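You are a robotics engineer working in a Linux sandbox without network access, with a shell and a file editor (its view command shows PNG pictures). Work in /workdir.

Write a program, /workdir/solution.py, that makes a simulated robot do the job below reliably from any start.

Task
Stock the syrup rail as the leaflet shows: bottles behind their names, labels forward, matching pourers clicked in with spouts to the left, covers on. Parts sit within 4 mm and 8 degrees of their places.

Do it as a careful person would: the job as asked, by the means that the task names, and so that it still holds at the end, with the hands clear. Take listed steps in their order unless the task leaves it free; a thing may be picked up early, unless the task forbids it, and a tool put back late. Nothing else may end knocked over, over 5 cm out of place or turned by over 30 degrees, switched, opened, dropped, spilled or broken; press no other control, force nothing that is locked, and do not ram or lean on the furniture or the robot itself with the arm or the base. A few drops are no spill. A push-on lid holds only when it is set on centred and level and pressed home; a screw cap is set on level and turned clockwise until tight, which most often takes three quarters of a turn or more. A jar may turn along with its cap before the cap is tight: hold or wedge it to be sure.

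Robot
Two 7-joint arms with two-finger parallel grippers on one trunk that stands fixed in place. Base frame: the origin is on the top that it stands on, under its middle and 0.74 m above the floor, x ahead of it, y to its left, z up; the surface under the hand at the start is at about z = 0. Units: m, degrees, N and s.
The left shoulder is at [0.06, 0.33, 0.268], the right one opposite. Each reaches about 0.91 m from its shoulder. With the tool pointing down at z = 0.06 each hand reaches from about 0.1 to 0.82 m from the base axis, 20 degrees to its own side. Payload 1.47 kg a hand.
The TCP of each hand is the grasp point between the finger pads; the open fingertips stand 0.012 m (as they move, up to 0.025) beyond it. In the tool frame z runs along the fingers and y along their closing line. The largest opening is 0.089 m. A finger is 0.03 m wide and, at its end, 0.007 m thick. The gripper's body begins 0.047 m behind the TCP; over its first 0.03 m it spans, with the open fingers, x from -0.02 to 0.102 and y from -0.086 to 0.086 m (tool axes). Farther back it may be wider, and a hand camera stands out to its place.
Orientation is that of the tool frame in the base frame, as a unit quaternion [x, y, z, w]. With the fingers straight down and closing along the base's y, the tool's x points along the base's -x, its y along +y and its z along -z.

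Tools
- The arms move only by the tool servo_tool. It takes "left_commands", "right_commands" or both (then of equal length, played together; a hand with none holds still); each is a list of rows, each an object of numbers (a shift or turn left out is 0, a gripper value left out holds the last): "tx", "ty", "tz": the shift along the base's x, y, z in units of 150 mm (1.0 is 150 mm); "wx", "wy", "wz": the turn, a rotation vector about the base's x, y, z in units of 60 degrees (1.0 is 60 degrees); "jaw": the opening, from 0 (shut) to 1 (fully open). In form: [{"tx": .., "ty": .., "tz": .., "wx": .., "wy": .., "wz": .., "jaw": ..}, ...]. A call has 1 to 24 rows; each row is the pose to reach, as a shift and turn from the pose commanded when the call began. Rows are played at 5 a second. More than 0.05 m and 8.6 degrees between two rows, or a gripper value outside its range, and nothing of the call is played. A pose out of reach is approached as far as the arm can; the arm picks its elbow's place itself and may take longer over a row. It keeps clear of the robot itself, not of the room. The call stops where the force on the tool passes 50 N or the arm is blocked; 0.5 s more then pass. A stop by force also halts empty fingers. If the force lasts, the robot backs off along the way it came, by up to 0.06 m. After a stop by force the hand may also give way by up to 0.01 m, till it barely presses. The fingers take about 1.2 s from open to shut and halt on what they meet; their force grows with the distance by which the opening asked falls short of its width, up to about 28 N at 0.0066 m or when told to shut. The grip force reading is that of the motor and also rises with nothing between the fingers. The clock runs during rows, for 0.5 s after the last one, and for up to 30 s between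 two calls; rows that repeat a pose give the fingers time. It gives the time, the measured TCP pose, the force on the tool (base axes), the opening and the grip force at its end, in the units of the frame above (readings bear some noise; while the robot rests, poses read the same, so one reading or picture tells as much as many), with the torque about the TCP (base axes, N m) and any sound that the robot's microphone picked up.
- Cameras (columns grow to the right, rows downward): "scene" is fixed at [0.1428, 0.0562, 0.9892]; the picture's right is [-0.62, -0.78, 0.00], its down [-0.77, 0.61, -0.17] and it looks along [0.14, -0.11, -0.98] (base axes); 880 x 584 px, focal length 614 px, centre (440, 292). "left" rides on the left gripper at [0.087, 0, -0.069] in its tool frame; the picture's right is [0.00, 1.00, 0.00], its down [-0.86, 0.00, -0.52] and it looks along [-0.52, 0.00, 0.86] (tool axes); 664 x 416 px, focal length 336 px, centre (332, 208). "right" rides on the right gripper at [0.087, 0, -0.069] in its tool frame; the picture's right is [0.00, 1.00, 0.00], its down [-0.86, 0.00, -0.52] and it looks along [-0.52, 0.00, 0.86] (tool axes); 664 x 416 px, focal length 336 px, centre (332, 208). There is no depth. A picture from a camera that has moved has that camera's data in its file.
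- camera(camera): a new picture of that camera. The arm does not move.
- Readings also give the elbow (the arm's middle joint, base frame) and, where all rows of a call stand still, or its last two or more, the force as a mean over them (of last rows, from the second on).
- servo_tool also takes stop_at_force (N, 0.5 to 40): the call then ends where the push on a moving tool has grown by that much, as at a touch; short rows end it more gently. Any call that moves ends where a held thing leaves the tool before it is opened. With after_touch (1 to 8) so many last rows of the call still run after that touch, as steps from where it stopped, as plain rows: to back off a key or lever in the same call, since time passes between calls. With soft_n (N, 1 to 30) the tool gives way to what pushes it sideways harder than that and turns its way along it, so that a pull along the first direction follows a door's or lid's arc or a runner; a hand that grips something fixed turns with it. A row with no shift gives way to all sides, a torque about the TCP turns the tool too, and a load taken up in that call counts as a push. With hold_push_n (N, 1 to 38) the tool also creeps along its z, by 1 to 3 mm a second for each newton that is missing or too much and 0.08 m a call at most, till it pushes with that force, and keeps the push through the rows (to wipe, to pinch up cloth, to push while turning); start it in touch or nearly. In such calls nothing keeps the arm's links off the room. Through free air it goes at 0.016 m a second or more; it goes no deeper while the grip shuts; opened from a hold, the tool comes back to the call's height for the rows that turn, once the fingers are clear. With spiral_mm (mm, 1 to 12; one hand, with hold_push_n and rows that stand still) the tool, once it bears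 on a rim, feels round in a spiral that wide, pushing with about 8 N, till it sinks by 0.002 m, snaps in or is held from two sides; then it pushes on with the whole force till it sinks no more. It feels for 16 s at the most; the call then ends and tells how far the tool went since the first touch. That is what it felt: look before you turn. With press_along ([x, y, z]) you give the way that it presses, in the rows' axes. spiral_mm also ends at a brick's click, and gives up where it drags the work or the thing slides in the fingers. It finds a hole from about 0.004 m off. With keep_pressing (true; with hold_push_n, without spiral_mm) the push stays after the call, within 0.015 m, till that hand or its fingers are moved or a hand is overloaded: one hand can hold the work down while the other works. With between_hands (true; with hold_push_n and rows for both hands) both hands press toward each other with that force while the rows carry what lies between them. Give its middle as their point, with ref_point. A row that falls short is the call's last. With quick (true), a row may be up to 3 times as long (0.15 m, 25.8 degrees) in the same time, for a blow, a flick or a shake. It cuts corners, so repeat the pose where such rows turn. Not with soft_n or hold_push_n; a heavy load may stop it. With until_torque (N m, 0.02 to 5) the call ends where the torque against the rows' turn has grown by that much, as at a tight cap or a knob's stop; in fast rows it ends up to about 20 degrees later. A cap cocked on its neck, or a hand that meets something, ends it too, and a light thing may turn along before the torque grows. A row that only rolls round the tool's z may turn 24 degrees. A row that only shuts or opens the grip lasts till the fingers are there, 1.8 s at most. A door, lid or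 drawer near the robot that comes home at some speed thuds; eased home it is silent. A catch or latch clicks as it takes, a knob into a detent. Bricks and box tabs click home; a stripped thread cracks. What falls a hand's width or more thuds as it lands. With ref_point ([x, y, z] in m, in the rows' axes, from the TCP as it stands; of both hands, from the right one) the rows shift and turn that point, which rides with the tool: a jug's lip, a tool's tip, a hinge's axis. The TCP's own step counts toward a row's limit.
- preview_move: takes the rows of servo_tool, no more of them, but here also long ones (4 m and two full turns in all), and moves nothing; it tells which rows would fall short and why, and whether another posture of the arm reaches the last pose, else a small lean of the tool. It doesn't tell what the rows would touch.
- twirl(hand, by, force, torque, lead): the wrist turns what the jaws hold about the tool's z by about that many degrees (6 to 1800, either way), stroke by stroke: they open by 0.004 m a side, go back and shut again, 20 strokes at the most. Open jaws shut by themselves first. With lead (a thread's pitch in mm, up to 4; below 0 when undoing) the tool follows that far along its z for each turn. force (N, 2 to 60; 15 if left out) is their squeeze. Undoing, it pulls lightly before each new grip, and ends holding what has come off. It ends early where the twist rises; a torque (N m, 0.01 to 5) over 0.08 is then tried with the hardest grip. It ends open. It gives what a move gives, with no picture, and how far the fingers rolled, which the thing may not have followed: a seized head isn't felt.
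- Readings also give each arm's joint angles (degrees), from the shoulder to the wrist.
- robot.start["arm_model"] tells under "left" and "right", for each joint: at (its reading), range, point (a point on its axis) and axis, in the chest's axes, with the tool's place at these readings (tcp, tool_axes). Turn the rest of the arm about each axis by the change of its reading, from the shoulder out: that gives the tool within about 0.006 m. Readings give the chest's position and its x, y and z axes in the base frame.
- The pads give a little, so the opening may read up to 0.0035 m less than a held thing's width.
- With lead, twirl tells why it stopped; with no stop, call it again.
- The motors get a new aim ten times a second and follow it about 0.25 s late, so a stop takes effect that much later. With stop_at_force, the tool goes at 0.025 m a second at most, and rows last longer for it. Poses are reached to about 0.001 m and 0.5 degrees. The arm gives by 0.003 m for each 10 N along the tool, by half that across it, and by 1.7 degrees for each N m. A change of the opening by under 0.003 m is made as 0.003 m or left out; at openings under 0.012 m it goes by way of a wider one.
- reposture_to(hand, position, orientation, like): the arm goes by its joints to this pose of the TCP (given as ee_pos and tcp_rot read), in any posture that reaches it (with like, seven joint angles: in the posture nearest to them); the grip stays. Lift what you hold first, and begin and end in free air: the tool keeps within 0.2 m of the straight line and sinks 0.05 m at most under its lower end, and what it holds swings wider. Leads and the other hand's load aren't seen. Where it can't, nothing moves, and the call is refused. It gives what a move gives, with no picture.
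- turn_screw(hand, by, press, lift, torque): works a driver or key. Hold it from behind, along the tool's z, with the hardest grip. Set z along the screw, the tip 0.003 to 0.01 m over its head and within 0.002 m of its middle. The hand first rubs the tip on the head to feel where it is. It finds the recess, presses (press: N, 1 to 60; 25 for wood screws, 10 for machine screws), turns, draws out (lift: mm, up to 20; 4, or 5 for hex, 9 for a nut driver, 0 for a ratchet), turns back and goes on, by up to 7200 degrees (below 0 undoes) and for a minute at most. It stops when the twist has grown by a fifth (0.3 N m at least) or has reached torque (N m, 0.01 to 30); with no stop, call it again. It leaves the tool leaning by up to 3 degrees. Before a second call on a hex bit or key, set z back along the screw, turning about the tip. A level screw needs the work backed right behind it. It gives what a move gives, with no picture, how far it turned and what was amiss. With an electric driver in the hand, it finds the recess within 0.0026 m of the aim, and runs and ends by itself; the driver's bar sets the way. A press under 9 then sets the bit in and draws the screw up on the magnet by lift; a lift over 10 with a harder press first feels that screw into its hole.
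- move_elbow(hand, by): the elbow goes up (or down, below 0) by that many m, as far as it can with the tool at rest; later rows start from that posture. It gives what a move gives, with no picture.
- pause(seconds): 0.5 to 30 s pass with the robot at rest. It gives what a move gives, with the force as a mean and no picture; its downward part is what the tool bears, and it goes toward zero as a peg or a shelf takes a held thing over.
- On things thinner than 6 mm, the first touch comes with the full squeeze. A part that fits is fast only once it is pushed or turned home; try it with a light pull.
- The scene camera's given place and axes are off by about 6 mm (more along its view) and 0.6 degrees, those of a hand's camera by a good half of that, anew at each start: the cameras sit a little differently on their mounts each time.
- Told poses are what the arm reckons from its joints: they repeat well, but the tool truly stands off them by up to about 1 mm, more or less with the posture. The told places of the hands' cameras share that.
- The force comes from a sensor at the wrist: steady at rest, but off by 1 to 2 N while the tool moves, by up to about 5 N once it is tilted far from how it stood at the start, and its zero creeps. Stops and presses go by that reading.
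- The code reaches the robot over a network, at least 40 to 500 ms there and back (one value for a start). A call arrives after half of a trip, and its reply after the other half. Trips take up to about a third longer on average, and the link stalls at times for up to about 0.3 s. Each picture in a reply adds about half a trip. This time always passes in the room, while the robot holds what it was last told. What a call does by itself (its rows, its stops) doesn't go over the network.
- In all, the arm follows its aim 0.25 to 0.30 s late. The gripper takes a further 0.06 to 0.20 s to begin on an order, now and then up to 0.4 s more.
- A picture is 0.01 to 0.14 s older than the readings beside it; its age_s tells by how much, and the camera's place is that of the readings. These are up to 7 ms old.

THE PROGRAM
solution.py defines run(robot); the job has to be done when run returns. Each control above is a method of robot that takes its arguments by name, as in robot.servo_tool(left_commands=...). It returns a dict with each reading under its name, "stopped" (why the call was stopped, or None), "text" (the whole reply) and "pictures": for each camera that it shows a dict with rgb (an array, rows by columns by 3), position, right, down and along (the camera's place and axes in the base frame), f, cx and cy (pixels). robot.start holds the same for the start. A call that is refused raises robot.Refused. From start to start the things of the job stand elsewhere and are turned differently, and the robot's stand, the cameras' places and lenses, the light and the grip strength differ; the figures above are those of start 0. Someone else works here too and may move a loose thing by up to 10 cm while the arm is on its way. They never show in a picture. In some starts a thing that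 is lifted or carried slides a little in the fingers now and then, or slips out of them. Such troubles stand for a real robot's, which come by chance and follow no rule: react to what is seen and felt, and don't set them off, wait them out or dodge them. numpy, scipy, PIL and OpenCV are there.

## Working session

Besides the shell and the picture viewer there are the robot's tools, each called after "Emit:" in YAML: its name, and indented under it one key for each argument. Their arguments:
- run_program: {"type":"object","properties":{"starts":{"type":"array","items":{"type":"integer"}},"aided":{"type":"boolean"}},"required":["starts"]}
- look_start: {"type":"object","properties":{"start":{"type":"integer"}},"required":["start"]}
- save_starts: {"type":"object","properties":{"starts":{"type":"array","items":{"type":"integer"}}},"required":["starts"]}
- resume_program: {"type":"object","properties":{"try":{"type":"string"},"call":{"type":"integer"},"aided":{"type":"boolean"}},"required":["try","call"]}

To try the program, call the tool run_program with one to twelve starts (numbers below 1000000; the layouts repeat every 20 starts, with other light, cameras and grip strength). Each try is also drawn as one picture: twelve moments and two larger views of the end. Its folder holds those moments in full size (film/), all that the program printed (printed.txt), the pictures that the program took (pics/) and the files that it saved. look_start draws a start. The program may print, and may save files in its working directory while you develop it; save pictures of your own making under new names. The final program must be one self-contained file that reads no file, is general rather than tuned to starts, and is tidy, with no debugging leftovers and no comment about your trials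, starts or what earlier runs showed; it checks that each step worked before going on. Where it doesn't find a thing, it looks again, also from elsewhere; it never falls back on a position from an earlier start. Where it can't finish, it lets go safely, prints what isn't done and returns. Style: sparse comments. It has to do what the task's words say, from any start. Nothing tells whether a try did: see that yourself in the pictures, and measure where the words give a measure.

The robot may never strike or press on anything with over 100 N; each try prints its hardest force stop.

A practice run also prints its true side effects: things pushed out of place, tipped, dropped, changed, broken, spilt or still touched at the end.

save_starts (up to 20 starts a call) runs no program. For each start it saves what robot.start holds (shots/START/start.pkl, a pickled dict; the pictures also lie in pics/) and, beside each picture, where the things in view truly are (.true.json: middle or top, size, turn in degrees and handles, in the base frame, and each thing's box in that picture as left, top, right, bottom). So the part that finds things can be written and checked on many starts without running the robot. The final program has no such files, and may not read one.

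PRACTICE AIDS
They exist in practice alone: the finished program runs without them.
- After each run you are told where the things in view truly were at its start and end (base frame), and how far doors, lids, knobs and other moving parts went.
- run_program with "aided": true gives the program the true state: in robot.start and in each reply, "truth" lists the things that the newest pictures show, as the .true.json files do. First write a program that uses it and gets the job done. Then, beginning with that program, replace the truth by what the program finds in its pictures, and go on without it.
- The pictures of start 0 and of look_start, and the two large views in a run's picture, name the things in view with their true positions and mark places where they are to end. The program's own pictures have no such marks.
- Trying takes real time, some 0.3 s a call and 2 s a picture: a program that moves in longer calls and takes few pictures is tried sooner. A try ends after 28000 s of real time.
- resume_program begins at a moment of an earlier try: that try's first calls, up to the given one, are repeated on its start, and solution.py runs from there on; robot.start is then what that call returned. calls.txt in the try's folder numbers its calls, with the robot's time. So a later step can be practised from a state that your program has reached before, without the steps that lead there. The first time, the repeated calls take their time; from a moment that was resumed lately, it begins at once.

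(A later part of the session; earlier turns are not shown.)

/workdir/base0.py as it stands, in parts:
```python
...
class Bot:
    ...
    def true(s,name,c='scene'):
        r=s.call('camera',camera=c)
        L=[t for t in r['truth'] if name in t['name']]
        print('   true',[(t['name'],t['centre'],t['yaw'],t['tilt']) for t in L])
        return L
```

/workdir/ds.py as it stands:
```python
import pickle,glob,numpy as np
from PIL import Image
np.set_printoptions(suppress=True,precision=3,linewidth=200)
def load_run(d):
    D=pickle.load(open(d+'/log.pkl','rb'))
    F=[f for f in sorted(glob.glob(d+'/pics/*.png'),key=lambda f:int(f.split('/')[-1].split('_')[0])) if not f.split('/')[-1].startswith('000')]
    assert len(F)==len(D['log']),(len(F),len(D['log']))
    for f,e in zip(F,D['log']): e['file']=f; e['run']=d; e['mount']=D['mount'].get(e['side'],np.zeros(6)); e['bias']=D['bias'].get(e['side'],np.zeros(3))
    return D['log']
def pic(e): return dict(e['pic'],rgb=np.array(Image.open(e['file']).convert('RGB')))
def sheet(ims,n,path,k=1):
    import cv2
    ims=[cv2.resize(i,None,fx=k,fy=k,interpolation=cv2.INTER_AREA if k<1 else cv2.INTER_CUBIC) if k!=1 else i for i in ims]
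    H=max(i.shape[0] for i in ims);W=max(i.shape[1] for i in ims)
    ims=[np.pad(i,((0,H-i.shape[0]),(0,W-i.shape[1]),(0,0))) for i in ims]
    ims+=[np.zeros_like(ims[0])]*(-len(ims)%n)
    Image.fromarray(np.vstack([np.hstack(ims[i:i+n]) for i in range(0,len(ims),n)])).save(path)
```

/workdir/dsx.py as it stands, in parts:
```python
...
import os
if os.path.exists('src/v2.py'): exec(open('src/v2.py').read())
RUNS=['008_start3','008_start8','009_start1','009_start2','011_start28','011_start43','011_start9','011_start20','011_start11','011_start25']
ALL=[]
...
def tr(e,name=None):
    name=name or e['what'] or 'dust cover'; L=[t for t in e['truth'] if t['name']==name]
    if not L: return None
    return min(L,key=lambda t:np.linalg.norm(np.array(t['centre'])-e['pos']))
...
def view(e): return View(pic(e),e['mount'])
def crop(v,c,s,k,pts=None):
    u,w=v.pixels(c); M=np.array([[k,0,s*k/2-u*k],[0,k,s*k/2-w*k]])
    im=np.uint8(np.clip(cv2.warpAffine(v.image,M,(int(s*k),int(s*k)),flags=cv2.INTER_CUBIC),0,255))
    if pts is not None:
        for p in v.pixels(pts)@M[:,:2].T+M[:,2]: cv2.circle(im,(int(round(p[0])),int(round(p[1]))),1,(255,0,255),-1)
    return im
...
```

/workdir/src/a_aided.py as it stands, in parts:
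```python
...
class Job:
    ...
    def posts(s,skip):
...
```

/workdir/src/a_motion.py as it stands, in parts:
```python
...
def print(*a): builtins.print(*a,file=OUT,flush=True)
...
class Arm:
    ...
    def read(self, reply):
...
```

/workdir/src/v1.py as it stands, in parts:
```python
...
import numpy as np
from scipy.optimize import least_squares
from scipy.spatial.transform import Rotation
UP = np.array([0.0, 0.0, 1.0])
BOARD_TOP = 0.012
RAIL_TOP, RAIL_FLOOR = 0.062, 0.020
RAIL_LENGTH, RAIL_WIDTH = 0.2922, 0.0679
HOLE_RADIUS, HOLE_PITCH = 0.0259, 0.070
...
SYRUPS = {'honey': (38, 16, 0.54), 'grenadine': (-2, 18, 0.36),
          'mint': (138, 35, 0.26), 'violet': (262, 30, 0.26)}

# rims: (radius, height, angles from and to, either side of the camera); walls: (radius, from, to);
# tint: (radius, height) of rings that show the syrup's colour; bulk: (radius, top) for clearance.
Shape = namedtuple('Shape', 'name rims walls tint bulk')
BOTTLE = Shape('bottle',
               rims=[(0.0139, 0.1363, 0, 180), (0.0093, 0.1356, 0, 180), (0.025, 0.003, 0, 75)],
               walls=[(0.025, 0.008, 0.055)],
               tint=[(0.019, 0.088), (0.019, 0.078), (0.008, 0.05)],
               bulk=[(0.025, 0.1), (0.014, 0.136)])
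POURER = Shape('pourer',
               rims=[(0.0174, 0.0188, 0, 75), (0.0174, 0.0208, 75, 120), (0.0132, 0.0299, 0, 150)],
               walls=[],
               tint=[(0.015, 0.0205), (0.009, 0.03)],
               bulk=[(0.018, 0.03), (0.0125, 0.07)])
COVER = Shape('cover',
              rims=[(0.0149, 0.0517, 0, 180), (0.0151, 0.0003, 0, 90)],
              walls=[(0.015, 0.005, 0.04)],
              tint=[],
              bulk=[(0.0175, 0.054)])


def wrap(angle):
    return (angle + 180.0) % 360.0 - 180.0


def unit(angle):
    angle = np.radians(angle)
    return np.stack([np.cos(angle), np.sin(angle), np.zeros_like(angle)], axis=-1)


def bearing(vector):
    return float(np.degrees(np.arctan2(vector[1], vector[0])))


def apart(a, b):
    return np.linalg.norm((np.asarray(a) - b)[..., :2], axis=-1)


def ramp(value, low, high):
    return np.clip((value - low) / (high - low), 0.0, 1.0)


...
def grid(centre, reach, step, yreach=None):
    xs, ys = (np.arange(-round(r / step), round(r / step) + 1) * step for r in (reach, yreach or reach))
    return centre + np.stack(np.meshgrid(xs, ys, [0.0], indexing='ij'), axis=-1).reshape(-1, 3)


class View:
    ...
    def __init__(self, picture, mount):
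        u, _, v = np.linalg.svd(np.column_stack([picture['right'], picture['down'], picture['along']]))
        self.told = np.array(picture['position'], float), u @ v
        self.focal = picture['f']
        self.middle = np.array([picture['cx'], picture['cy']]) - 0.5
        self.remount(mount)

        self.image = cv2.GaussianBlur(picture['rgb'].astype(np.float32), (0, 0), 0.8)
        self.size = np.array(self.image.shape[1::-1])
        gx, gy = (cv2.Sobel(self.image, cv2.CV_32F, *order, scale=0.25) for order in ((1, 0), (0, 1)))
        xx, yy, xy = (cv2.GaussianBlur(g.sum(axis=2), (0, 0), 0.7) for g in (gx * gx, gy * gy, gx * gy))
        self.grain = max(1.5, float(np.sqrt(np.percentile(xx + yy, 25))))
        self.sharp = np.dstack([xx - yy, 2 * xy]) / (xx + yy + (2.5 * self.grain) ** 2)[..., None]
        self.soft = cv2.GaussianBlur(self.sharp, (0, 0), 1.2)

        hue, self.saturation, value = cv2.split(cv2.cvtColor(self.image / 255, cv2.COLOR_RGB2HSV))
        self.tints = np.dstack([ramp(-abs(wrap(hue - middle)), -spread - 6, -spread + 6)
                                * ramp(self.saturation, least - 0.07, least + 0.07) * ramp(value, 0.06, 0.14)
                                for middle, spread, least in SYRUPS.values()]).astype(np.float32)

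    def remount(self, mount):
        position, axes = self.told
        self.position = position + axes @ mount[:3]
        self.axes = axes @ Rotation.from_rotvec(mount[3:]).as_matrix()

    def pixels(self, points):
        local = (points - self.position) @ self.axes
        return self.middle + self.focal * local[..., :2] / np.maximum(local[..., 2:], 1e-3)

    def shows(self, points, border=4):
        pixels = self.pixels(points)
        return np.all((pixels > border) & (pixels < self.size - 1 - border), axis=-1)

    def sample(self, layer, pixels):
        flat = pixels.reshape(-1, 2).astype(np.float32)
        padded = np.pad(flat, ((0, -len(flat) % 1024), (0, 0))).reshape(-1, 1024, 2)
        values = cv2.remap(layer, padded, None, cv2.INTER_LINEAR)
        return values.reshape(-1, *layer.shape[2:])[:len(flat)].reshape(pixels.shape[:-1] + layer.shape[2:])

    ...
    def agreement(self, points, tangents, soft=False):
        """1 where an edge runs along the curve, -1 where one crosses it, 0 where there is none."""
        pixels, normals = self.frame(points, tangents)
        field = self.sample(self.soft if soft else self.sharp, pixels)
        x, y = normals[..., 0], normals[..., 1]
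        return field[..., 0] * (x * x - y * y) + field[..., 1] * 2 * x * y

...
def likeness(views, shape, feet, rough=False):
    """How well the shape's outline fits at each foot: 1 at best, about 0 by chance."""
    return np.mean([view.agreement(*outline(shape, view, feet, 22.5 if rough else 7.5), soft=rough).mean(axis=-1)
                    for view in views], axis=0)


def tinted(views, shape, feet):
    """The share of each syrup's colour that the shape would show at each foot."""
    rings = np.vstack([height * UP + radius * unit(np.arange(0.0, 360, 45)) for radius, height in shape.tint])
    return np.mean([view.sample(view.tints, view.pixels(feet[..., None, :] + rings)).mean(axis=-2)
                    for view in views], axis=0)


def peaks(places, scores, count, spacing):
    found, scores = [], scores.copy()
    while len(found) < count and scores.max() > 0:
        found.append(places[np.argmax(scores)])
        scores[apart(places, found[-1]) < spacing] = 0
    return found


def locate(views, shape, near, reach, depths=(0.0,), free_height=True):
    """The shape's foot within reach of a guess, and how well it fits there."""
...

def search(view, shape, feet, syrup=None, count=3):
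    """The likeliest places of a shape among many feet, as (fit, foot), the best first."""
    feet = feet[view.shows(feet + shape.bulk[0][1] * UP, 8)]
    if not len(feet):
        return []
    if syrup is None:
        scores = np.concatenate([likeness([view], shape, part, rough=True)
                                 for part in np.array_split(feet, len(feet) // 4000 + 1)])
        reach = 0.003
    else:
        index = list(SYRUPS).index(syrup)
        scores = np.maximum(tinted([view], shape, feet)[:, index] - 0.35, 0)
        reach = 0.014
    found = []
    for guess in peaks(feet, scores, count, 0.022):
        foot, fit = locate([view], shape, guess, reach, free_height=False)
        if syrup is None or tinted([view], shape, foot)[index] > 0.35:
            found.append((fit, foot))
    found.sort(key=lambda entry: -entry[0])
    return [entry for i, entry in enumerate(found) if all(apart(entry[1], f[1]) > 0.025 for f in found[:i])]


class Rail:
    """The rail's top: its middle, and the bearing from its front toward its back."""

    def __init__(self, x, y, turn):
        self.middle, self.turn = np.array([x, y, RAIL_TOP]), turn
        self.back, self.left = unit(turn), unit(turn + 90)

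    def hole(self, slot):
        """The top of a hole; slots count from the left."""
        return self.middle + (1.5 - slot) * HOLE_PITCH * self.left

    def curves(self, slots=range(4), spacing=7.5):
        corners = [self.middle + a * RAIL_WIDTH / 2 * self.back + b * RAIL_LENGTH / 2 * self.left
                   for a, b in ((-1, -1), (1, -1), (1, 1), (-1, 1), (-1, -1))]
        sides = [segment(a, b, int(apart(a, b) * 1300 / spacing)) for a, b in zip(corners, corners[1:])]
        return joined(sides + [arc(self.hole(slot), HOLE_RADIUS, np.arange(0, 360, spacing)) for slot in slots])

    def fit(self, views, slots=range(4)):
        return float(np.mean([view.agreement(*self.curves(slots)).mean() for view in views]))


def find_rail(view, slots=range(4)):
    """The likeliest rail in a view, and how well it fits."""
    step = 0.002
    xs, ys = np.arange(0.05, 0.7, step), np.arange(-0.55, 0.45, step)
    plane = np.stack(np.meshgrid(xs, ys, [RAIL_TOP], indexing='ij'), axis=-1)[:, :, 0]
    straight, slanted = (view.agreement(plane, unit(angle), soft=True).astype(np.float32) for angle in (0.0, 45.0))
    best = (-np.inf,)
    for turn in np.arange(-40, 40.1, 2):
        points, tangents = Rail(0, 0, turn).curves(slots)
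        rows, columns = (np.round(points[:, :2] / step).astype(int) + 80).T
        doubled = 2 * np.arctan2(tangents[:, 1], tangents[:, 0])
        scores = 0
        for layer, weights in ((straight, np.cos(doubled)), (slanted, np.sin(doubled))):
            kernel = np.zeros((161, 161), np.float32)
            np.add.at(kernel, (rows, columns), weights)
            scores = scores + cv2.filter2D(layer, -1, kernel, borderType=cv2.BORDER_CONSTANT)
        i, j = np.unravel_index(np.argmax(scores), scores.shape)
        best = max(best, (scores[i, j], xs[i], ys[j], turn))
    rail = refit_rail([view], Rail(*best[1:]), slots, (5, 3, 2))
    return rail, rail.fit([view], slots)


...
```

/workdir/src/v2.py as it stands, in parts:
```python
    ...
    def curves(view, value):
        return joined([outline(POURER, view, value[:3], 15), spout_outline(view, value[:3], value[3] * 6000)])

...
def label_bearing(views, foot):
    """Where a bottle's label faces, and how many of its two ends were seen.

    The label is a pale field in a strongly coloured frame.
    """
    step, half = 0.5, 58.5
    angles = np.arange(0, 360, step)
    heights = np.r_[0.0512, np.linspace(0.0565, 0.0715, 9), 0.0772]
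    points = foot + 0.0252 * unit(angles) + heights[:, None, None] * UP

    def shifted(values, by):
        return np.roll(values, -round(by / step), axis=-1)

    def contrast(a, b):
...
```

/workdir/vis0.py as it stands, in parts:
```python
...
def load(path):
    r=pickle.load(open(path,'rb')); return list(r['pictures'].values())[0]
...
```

```bash
cd /workdir && cat > src/m1.py <<'EOF'


SHOULDER = np.array([0.06, 0.33, 0.268])
FULL_OPENING = 0.0888
PINCH = 0.012
TWIST_LIMIT = 152
WRIST_REACH = 0.618


class Setback(Exception):
    """A step did not go as expected."""


def tool_axes(pose):
    """A pose is the middle of the pads, the bearing of the camera's side, and the fingers' lean toward it."""
    x, lean = unit(pose[3]), np.radians(pose[4])
    z = np.sin(lean) * x - np.cos(lean) * UP
    return np.column_stack([np.cos(lean) * x + np.sin(lean) * UP, np.cross(x, UP), z])


def outward(position):
    return bearing(position[:2] - SHOULDER[:2])


def stretch(pose):
    """The distance from the left shoulder to the wrist."""
    z = tool_axes(pose)[:, 2]
    arm = pose[:3] - (0.247 + PINCH) * z - SHOULDER
    across = arm - (arm @ z) * z
    return np.linalg.norm(arm - 0.076 * across / np.linalg.norm(across))


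def posed(position, heading, leans=sorted(range(-44, 45, 2), key=abs)):
    """The pose with the first of these leans that lies within reach, or None."""
    twist = wrap(heading - outward(position))
    if abs(twist) <= TWIST_LIMIT:
        for lean in leans:
            pose = np.r_[position, outward(position) + twist, lean]
            if stretch(pose) <= WRIST_REACH:
                return pose
    return None


def hand_spheres(opening):
    """Spheres (x, y, z, radius) that enclose the hand, in tool axes from the middle of the pads."""
    spheres = [(0, 0, -0.105, 0.042), (0, 0, -0.15, 0.047), (0, 0, -0.2, 0.055), (0, 0, -0.26, 0.075),
               (-0.045, 0, -0.125, 0.03), (0.087, 0, -0.081, 0.023), (0.06, 0, -0.115, 0.025)]
    for side in (-1, 1):
        spheres += [(0, side * (opening / 2 + 0.015), -0.04, 0.018), (0, side * (opening / 2 + 0.023), -0.072, 0.02)]
        for x in (-0.009, 0.009):
            spheres += [(x, side * (opening / 2 + 0.003), 0.006, 0.007), (x, side * (opening / 2 + 0.006), -0.017, 0.009)]
    return np.array(spheres)


def clearance(poses, opening, posts):
    """The hand's least distance from upright posts (x, y, radius, top) over some poses."""
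    spheres = hand_spheres(opening)
    centres = np.array([pose[:3] + spheres[:, :3] @ tool_axes(pose).T for pose in poses])[:, :, None]
    aside = np.linalg.norm(centres[..., :2] - posts[:, :2], axis=-1) - posts[:, 2]
    above = centres[..., 2] - posts[:, 3]
    gaps = np.hypot(np.maximum(aside, 0), np.maximum(above, 0)) + np.minimum(np.maximum(aside, above), 0)
    return float((gaps - spheres[:, 3:]).min())
EOF
cat > t.py <<'EOF'
import json,glob,numpy as np
exec(open('src/v1.py').read()); exec(open('src/m1.py').read())
np.set_printoptions(suppress=True,precision=3,linewidth=200)
seen=set()
for s in range(20):
    T={}
    C=[]
    for f in glob.glob(f'shots/{s}/pics/*.true.json')+glob.glob(f'shots/{s}/*.true.json'):
        d=json.load(open(f)); d=d if isinstance(d,list) else d.get('things',d)
        for t in d:
            if t['name']=='dust cover':
                if all(apart(t['centre'],c)>.005 for c in C): C.append(np.array(t['centre']))
            else: T[t['name']]=t
    r=np.array(T['syrup rail']['centre'])
    key=tuple(sorted(tuple(c) for c in C))
    if key in seen: continue
    seen.add(key)
    out=[]
    for c in sorted(C,key=lambda c:(c[1]<r[1]-.225,c[0])):
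        P=[(r[0],r[1]+k,.036,.062) for k in np.linspace(-.115,.115,11)]
        for k in range(4): P+=[(r[0],r[1]+.07*(k-1.5),.025,.115),(r[0],r[1]+.07*(k-1.5),.0185,.213)]
        P+=[(*o[:2],.0175,.066) for o in C if o is not c]
        P=np.array(P); best=(-1,)
        for h in range(-180,180,5):
            p=posed(np.r_[c[:2],.051],h)
            if p is None: continue
            up=posed(np.r_[c[:2],.10],h); up2=posed(np.r_[c[:2],.16],h); up3=posed(np.r_[c[:2],.25],h)
            if up is None or up2 is None or up3 is None: continue
            best=max(best,(round(clearance([p,up,up2,up3],.044,P)*1e3),h,int(p[4]),int(up[4]),int(up3[4])))
        out.append((np.round((c-r)[:2]*1e3).astype(int).tolist(),best))
    print(s,r[:2],out)
EOF
python3 t.py; python3 -c "
import pickle
d=pickle.load(open('shots/0/start.pkl','rb')); m=d['arm_model']['left']
for k,v in m.items(): print(k,v)"
```

```text
0 [ 0.4   -0.055] [([-78, -196], (19, -135, 0, 0, 0)), ([-8, -196], (15, 45, 0, 0, -20)), ([-90, -260], (14, -55, 0, 2, 10)), ([-31, -277], (23, 170, -16, -18, -32))]
1 [ 0.4   -0.055] [([-78, -196], (23, -145, 0, 0, 0)), ([-8, -196], (15, 45, 0, 0, -20)), ([-97, -266], (27, 45, -2, -4, -26)), ([-20, -260], (23, -110, 10, 12, 22))]
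2 [ 0.35  -0.105] [([-78, -196], (26, -150, 0, 0, 22)), ([-8, -196], (15, 45, 0, -4, -28)), ([-91, -276], (18, 145, -14, -16, -26)), ([-28, -277], (17, 160, -26, -28, -38))]
3 [ 0.35  -0.105] [([-78, -196], (14, -145, 0, 0, 16)), ([-23, -188], (11, 35, 0, 0, -36)), ([-90, -260], (16, -65, 8, 8, 16)), ([-20, -260], (18, -115, 20, 20, 32))]
4 [ 0.4   -0.105] [([-78, -196], (19, -135, 0, 0, 22)), ([-8, -196], (11, -50, 6, 6, 14)), ([-90, -260], (16, -70, 12, 12, 20)), ([-20, -260], (13, -95, 20, 22, 30))]
5 [ 0.35  -0.105] [([-65, -199], (17, -125, 0, 0, 10)), ([6, -200], (16, 55, -4, -6, -24)), ([-90, -260], (15, 45, -16, -18, -34)), ([-20, -260], (16, -105, 16, 18, 26))]
6 [ 0.35  -0.105] [([-78, -196], (19, -135, 0, 0, 10)), ([-8, -196], (15, 45, 0, -4, -28)), ([-90, -260], (16, -65, 8, 8, 16)), ([-20, -260], (19, -120, 22, 22, 34))]
7 [ 0.35  -0.105] [([-78, -196], (22, -145, 0, 0, 16)), ([-8, -196], (15, 45, 0, -4, -28)), ([-81, -271], (14, 150, -14, -16, -26)), ([-20, -260], (14, 55, -24, -26, -40))]
8 [ 0.35  -0.105] [([-78, -196], (25, -120, 0, 0, 8)), ([6, -200], (16, 55, -4, -6, -24)), ([-90, -260], (16, -65, 8, 8, 16)), ([-20, -260], (19, -120, 22, 22, 34))]
10 [ 0.35  -0.105] [([-61, -196], (17, 10, 0, 0, 34)), ([-8, -196], (8, 155, 0, -2, -14)), ([-76, -268], (14, 170, -26, -28, -44)), ([-20, -260], (8, 170, -28, -28, -44))]
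11 [ 0.35  -0.105] [([-95, -210], (26, -60, 0, 0, 6)), ([-8, -196], (15, 45, 0, -4, -28)), ([-79, -270], (11, 140, -12, -14, -22)), ([-20, -260], (11, 55, -24, -26, -40))]
13 [ 0.35  -0.105] [([-8, -196], (15, 45, 0, -4, -28)), ([-20, -260], (30, -95, 14, 16, 24))]
at [27.27, -3.07, 4.07, 112.24, 0.25, 70.77, -148.87]
range [[-175.0, 175.0], [-116.0, 118.0], [-175.0, 175.0], [-3.0, 181.0], [-175.0, 175.0], [-95.0, 178.0], [-175.0, 175.0]]
point [[0.06, 0.33, 0.0], [0.06, 0.33, 0.0], [0.046, 0.3372, 0.2926], [0.0908, 0.3099, 0.2954], [0.389, 0.1286, 0.2561], [0.389, 0.1286, 0.2561], [0.454, 0.0891, 0.1592]]
axis [[0.0, 0.0, -1.0], [0.4581, 0.8889, 0.0], [0.0476, -0.0245, -0.9986], [0.5199, 0.8542, 0.0038], [-0.8075, 0.49, 0.3285], [0.5187, 0.855, -0.0003], [-0.0007, 0.0008, 1.0]]
slides [False, False, False, False, False, False, False]
tcp [0.4541, 0.089, 0.0094]
tool_axes [[-1.0, 0.002, -0.0007], [0.002, 1.0, -0.0008], [0.0007, -0.0008, -1.0]]
```

```bash
cd /workdir && cat > t.py <<'EOF'
from dsx import *
seen=set(); ims=[]
for e in ALL:
    if e['tag']=='over' and e['run'] not in seen:
        seen.add(e['run']); v=view(e); t=tr(e,'syrup rail'); c=np.array(t['centre'])+e['bias']; rail=Rail(c[0],c[1],0)
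        S=[]; PP=[]
        for k in range(4):
            m=rail.hole(k)-RAIL_WIDTH/2*rail.back
            P=m+np.linspace(-.018,.018,9)[:,None,None]*rail.left+np.linspace(-.018,-.008,4)[:,None]*UP
            S.append(v.sample(v.tints,v.pixels(P)).mean(axis=(0,1))); PP.append(P.reshape(-1,3))
        S=np.array(S); print(e['run'],np.diag(S),(S-np.diag(np.diag(S))).max())
        if len(ims)<4: ims.append(crop(v,rail.middle,300,2,None if len(ims)%2 else np.vstack(PP))[200:440])
sheet(ims,2,'v/plates.png')
EOF
python3 t.py
```

```text
runs/008_start3 [0.935 0.989 0.981 0.998] 0.0
runs/008_start8 [0.834 0.954 0.98  0.959] 0.0
runs/009_start1 [0.852 0.928 0.95  0.985] 0.0
runs/009_start2 [0.948 0.979 0.998 0.995] 0.0
runs/011_start28 [0.86  0.961 0.946 0.967] 0.0
runs/011_start43 [0.946 0.993 0.991 0.998] 0.0
runs/011_start9 [0.943 0.991 0.992 1.   ] 0.0
runs/011_start20 [0.947 0.988 0.999 1.   ] 0.0
runs/011_start11 [0.894 0.974 0.977 0.99 ] 0.0
runs/011_start25 [0.908 0.964 0.966 0.995] 0.0
```

View /workdir/v/plates.png

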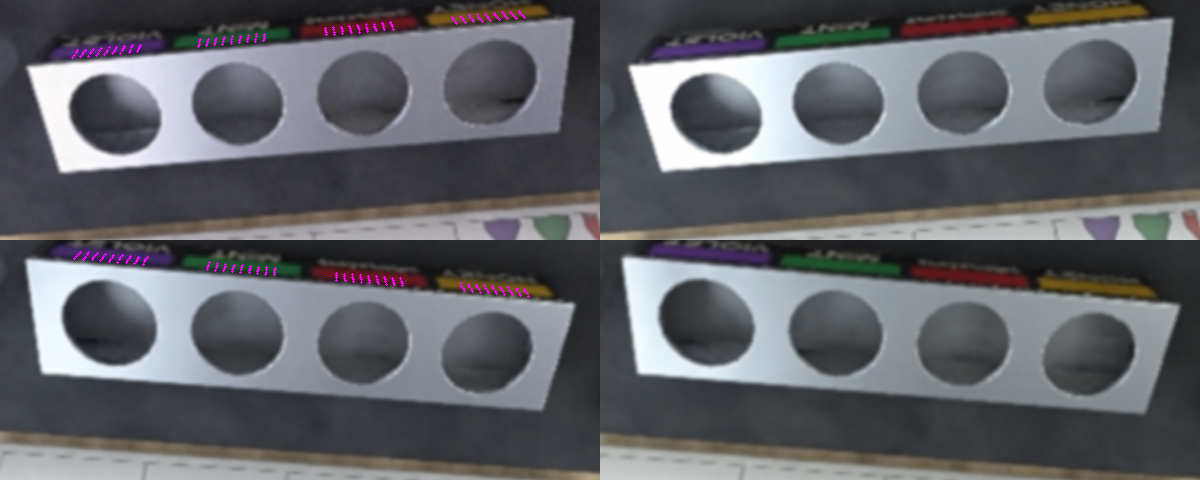

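```bash
cd /workdir && python3 - <<'EOF'
s=open('src/v1.py').read()
a=s.index("# rims: (radius"); b=s.index("def wrap")
s=s[:a]+'''# rims: (radius, height, angles from and to, either side of the camera); walls: (radius, from, to);
# tint: (radius, height) of rings that show the syrup's colour; bulk: (radius, top) for clearance;
# rest, entry, seat: the foot's height when loose, when it first meets its place, and when home;
# pinch, width: where it is gripped.
Shape = namedtuple('Shape', 'name rims walls tint bulk rest entry seat pinch width')
BOTTLE = Shape('bottle',
               rims=[(0.0139, 0.1363, 0, 180), (0.0093, 0.1356, 0, 180), (0.025, 0.003, 0, 75)],
               walls=[(0.025, 0.008, 0.055)],
               tint=[(0.019, 0.088), (0.019, 0.078), (0.008, 0.05)],
               bulk=[(0.025, 0.1), (0.014, 0.136)],
               rest=BOARD_TOP, entry=RAIL_TOP, seat=0.020, pinch=0.127, width=0.0267)
POURER = Shape('pourer',
               rims=[(0.0174, 0.0188, 0, 75), (0.0174, 0.0208, 75, 120), (0.0132, 0.0299, 0, 150)],
               walls=[],
               tint=[(0.015, 0.0205), (0.009, 0.03)],
               bulk=[(0.018, 0.03), (0.0125, 0.07)],
               rest=0.016, entry=0.156, seat=0.138, pinch=0.0345, width=0.0267)
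COVER = Shape('cover',
              rims=[(0.0149, 0.0517, 0, 180), (0.0151, 0.0003, 0, 90)],
              walls=[(0.015, 0.005, 0.04)],
              tint=[],
              bulk=[(0.0175, 0.054)],
              rest=BOARD_TOP, entry=0.208, seat=0.159, pinch=0.039, width=0.0325)


'''+s[b:]
s=s.replace("RAIL_TOP, RAIL_FLOOR = 0.062, 0.020\nRAIL_LENGTH, RAIL_WIDTH = 0.2922, 0.0679","RAIL_TOP, RAIL_LENGTH, RAIL_WIDTH = 0.062, 0.2922, 0.0679")
a=s.index("def tinted"); b=s.index("def peaks")
s=s[:a]+'''def tinted(view, rings, feet, syrup):
    """The share of a syrup's colour on rings (radius, height) round each foot."""
    points = np.vstack([height * UP + radius * unit(np.arange(0.0, 360, 45)) for radius, height in rings])
    return view.sample(view.tints[syrup], view.pixels(feet[..., None, :] + points)).mean(axis=-1)


'''+s[b:]
a=s.index("        self.tints = np.dstack"); b=s.index("    def remount")
s=s[:a]+'''        self.tints = {syrup: (ramp(-abs(wrap(hue - middle)), -spread - 6, -spread + 6) * ramp(value, 0.06, 0.14)
                              * ramp(saturation, least - 0.07, least + 0.07)).astype(np.float32)
                      for syrup, (middle, spread, least) in SYRUPS.items()}

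'''+s[b:]
s=s.replace("hue, self.saturation, value","hue, saturation, value")
a=s.index("def search"); b=s.index("class Rail")
s=s[:a]+'''def search(view, shape, middle, syrup=None):
    """The likeliest places of a loose thing round a middle, as (fit, foot), the best first."""
    feet = grid(np.r_[middle[:2], shape.rest], 0.3, 0.003, 0.45)
    feet = feet[view.shows(feet + shape.bulk[0][1] * UP, 8)]
    if not len(feet):
        return []
    if syrup is None:
        scores = np.concatenate([likeness([view], shape, part, rough=True)
                                 for part in np.array_split(feet, len(feet) // 4000 + 1)])
        guesses, reach = peaks(feet, scores, 8, 0.022), 0.003
    else:
        halo = [(shape.bulk[0][0] + 0.012, shape.tint[0][1])]
        scores = tinted(view, shape.tint, feet, syrup) - 0.6 * tinted(view, halo, feet, syrup) - 0.3
        guesses, reach = peaks(feet, scores, 5, 0.022), 0.014
    found = []
    for guess in guesses:
        foot, fit = locate([view], shape, guess, reach, free_height=False)
        if syrup is None or tinted(view, shape.tint, foot, syrup) > 0.35:
            found.append((fit, foot))
    found.sort(key=lambda entry: -entry[0])
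    return [entry for i, entry in enumerate(found) if all(apart(entry[1], f[1]) > 0.025 for f in found[:i])]


'''+s[b:]
a=s.index("    def fit(self, views"); b=s.index("def find_rail")
s=s[:a]+'''    def fit(self, view, slots=range(4)):
        points, tangents = self.curves(slots)
        return float(view.agreement(points, tangents).sum() / max(view.shows(points).sum(), 40))

    def names(self, view):
        """The slot of each syrup by the colours of the name plates, or None if they are not clear."""
        plate = (np.linspace(-0.018, 0.018, 9)[:, None, None] * self.left
                 + np.linspace(-0.018, -0.008, 4)[:, None] * UP - RAIL_WIDTH / 2 * self.back)
        shares = np.array([[view.sample(view.tints[syrup], view.pixels(self.hole(slot) + plate)).mean()
                            for slot in range(4)] for syrup in SYRUPS])
        rows, slots = linear_sum_assignment(shares, maximize=True)
        return dict(zip(SYRUPS, slots)) if np.sort(shares[rows, slots])[1] > 0.3 else None


'''+s[b:]
s=s.replace("rail.fit([view], slots)","rail.fit(view, slots)").replace("import least_squares","import least_squares, linear_sum_assignment")
open('src/v1.py','w').write(s)
s=open('src/v2.py').read().replace("0.5, 58.5","0.5, 59.0"); open('src/v2.py','w').write(s)
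EOF
cat > t.py <<'EOF'
from dsx import *
PN=dict(honey='yellow',grenadine='red',mint='green',violet='purple')
for tag in ('first','p_over'):
  for e in [e for e in ALL if e['tag']==tag][::1 if tag=='first' else 3]:
    v=view(e); out=[]; t0=time.time()
    mid=np.array([.35,-.08,0])
    for shape in (BOTTLE,POURER) if tag=='first' else (POURER,):
        for sy in SYRUPS:
            t=tr(e,f'small {sy} bottle' if shape is BOTTLE else PN[sy]+' pourer')
            if t is None or t['foot_top_z'][0]>.1: continue
            H=search(v,shape,mid,sy); f=foot(e,t)
            a=[h[0] for h in H if apart(h[1],f)<.004]; b=[h[0] for h in H if apart(h[1],f)>=.004]
            out.append('%.2f/%.2f'%(max(a+[0]),max(b+[0])))
    print(tag,e['run'][-10:],*out,'%.1fs'%(time.time()-t0))
EOF
python3 t.py
```

```text
first 008_start3 0.67/0.10 0.60/0.00 0.56/0.19 0.61/0.00 0.82/0.44 0.83/0.38 0.84/0.46 0.76/0.48 3.0s
first 008_start8 0.70/0.09 0.70/0.06 0.62/0.24 0.65/0.06 0.84/0.44 0.86/0.38 0.85/0.48 0.81/0.47 3.0s
first 009_start1 0.73/0.08 0.70/0.11 0.63/0.00 0.67/0.00 0.80/0.43 0.83/0.41 0.85/0.41 0.79/0.41 2.6s
first 009_start2 0.70/0.12 0.00/0.53 0.59/0.28 0.64/0.10 0.77/0.51 0.83/0.39 0.85/0.46 0.78/0.47 2.4s
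first 11_start28 0.64/0.14 0.00/0.38 0.60/0.00 0.68/0.00 0.75/0.50 0.80/0.45 0.79/0.46 0.76/0.44 2.6s
first 11_start43 0.68/0.13 0.67/0.26 0.57/0.21 0.69/0.00 0.82/0.46 0.84/0.36 0.84/0.42 0.79/0.48 2.7s
first 011_start9 0.71/0.12 0.53/0.04 0.64/0.21 0.66/0.09 0.81/0.44 0.84/0.43 0.85/0.45 0.78/0.47 2.5s
first 11_start20 0.75/0.00 0.76/0.09 0.65/0.00 0.73/0.00 0.83/0.43 0.87/0.41 0.86/0.42 0.85/0.44 2.3s
first 11_start11 0.66/0.12 0.57/0.03 0.60/0.23 0.64/0.00 0.79/0.43 0.80/0.41 0.83/0.48 0.78/0.48 2.9s
first 11_start25 0.71/0.10 0.64/0.13 0.65/0.22 0.69/0.07 0.77/0.41 0.84/0.37 0.85/0.47 0.73/0.46 3.0s
p_over 008_start3 0.81/0.00 0.92/0.26 0.91/0.00 0.92/0.00 0.3s
p_over 008_start3 0.86/0.00 0.1s
p_over 008_start8 0.86/0.00 0.89/0.00 0.2s
p_over 009_start1 0.89/0.00 0.92/0.00 0.89/0.00 0.3s
p_over 009_start2 0.86/0.00 0.92/0.00 0.91/0.00 0.92/0.00 0.4s
p_over 009_start2 0.89/0.00 0.1s
p_over 11_start28 0.87/0.00 0.89/0.00 0.2s
p_over 11_start43 0.90/0.30 0.93/0.00 0.88/0.00 0.3s
p_over 011_start9 0.82/0.00 0.92/0.25 0.92/0.00 0.92/0.00 0.3s
p_over 011_start9 0.86/0.00 0.1s
p_over 11_start20 0.93/0.00 0.92/0.00 0.2s
```

```bash
cd /workdir && python3 -c "
import pickle,numpy as np
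for s in range(20):
    d=pickle.load(open(f'shots/{s}/start.pkl','rb')); print(s,d['left_ee_pos'],d['left_tcp_rot'],d['left_joint angles'][6],d['right_ee_pos'],d['right_tcp_rot'],d['right_joint angles'][6])
print(list(d))
import json
for t in json.load(open('shots/0/pics/000_scene.true.json'))[:30] if isinstance(json.load(open('shots/0/pics/000_scene.true.json')),list) else []: print({k:v for k,v in t.items() if k!='box'})
" | cut -c1-230
```

```text
0 [0.4542, 0.0892, 0.2774] [0.001, 1.0, 0.0, 0.0] -148.9 [0.3986, -0.2352, 0.3611] [0.001, 1.0, 0.001, 0.0] -165.7
1 [0.3782, 0.1007, 0.3548] [0.0, 1.0, -0.001, 0.001] -141.1 [0.3771, -0.2676, 0.3482] [-0.001, 1.0, 0.0, 0.0] 159.3
2 [0.3884, 0.0473, 0.3197] [0.0, 1.0, 0.001, 0.0] -140.3 [0.3927, -0.3175, 0.3664] [0.0, 1.0, 0.0, 0.001] 157.6
3 [0.5133, -0.0181, 0.2927] [0.0, 1.0, 0.0, 0.0] -137.7 [0.3848, -0.3634, 0.3493] [0.0, 1.0, 0.0, 0.0] 153.3
4 [0.3852, 0.0707, 0.2832] [-0.001, 1.0, 0.0, 0.0] -141.2 [0.459, -0.4472, 0.2645] [0.0, 1.0, 0.0, 0.0] 150.0
5 [0.4622, -0.0268, 0.3379] [0.0, 1.0, 0.0, 0.0] -137.3 [0.4171, -0.3336, 0.2656] [0.0, 1.0, 0.0, 0.0] 155.5
6 [0.4631, 0.0088, 0.3667] [0.0, 1.0, 0.0, 0.001] -140.1 [0.4118, -0.4055, 0.2836] [-0.001, 1.0, 0.002, 0.001] 149.7
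7 [0.4626, 0.0029, 0.3341] [0.0, 1.0, 0.0, 0.0] -140.1 [0.4275, -0.4349, 0.3396] [-0.001, 1.0, 0.001, -0.001] 150.8
8 [0.4631, 0.007, 0.2634] [-0.002, 1.0, -0.001, -0.001] -139.2 [0.3741, -0.3809, 0.3079] [-0.001, 1.0, 0.0, 0.0] 152.6
9 [0.3189, 0.0358, 0.3716] [-0.001, 1.0, 0.001, 0.0] -133.2 [0.3837, -0.3718, 0.2999] [0.0, 1.0, 0.0, 0.001] 153.6
10 [0.3887, 0.0488, 0.3199] [0.0, 1.0, -0.001, 0.001] -140.5 [0.3688, -0.3705, 0.3331] [-0.001, 1.0, 0.0, -0.002] 150.0
11 [0.4612, 0.0357, 0.2419] [-0.001, 1.0, 0.0, 0.0] -143.0 [0.4528, -0.4382, 0.2978] [0.0, 1.0, 0.0, 0.0] 151.6
12 [0.5013, 0.0174, 0.3141] [0.0, 1.0, 0.0, 0.0] -141.1 [0.3429, -0.3536, 0.3362] [0.001, 1.0, 0.0, 0.0] 149.1
13 [0.493, 0.0328, 0.3545] [0.0, 1.0, 0.0, 0.0] -142.6 [0.3911, -0.3249, 0.311] [-0.001, 1.0, -0.001, 0.001] 128.3
14 [0.3883, 0.0523, 0.2963] [-0.002, 1.0, 0.0, -0.001] -140.7 [0.4742, -0.4267, 0.265] [0.0, 1.0, 0.0, 0.0] 157.9
15 [0.3892, 0.0423, 0.2842] [0.0, 1.0, 0.0, 0.0] -139.8 [0.4596, -0.4467, 0.2718] [0.0, 1.0, 0.0, 0.0] 149.6
16 [0.4629, -0.0064, 0.2803] [0.001, 1.0, 0.001, 0.0] -138.1 [0.4161, -0.3411, 0.3351] [0.001, 1.0, 0.001, -0.001] 156.9
17 [0.3189, 0.0348, 0.3722] [0.0, 1.0, 0.0, 0.0] -133.2 [0.3797, -0.3604, 0.3447] [-0.002, 1.0, -0.002, 0.0] 152.9
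18 [0.4624, -0.0174, 0.2757] [0.0, 1.0, 0.0, 0.0] -137.6 [0.3437, -0.3929, 0.3663] [0.0, 1.0, 0.0, 0.0] 147.0
19 [0.4627, -0.0059, 0.3088] [0.0, 1.0, 0.0, -0.001] -139.0 [0.4503, -0.3991, 0.3449] [-0.001, 1.0, 0.0, 0.0] 156.1
['stopped', 'text', 'time', 'left_ee_pos', 'left_tcp_rot', 'left_force', 'left_wrist_torque', 'left_grip_width', 'left_grasp_force', 'left_joint angles', 'left_elbow', 'right_ee_pos', 'right_tcp_rot', 'right_force', 'right_wrist_t
```

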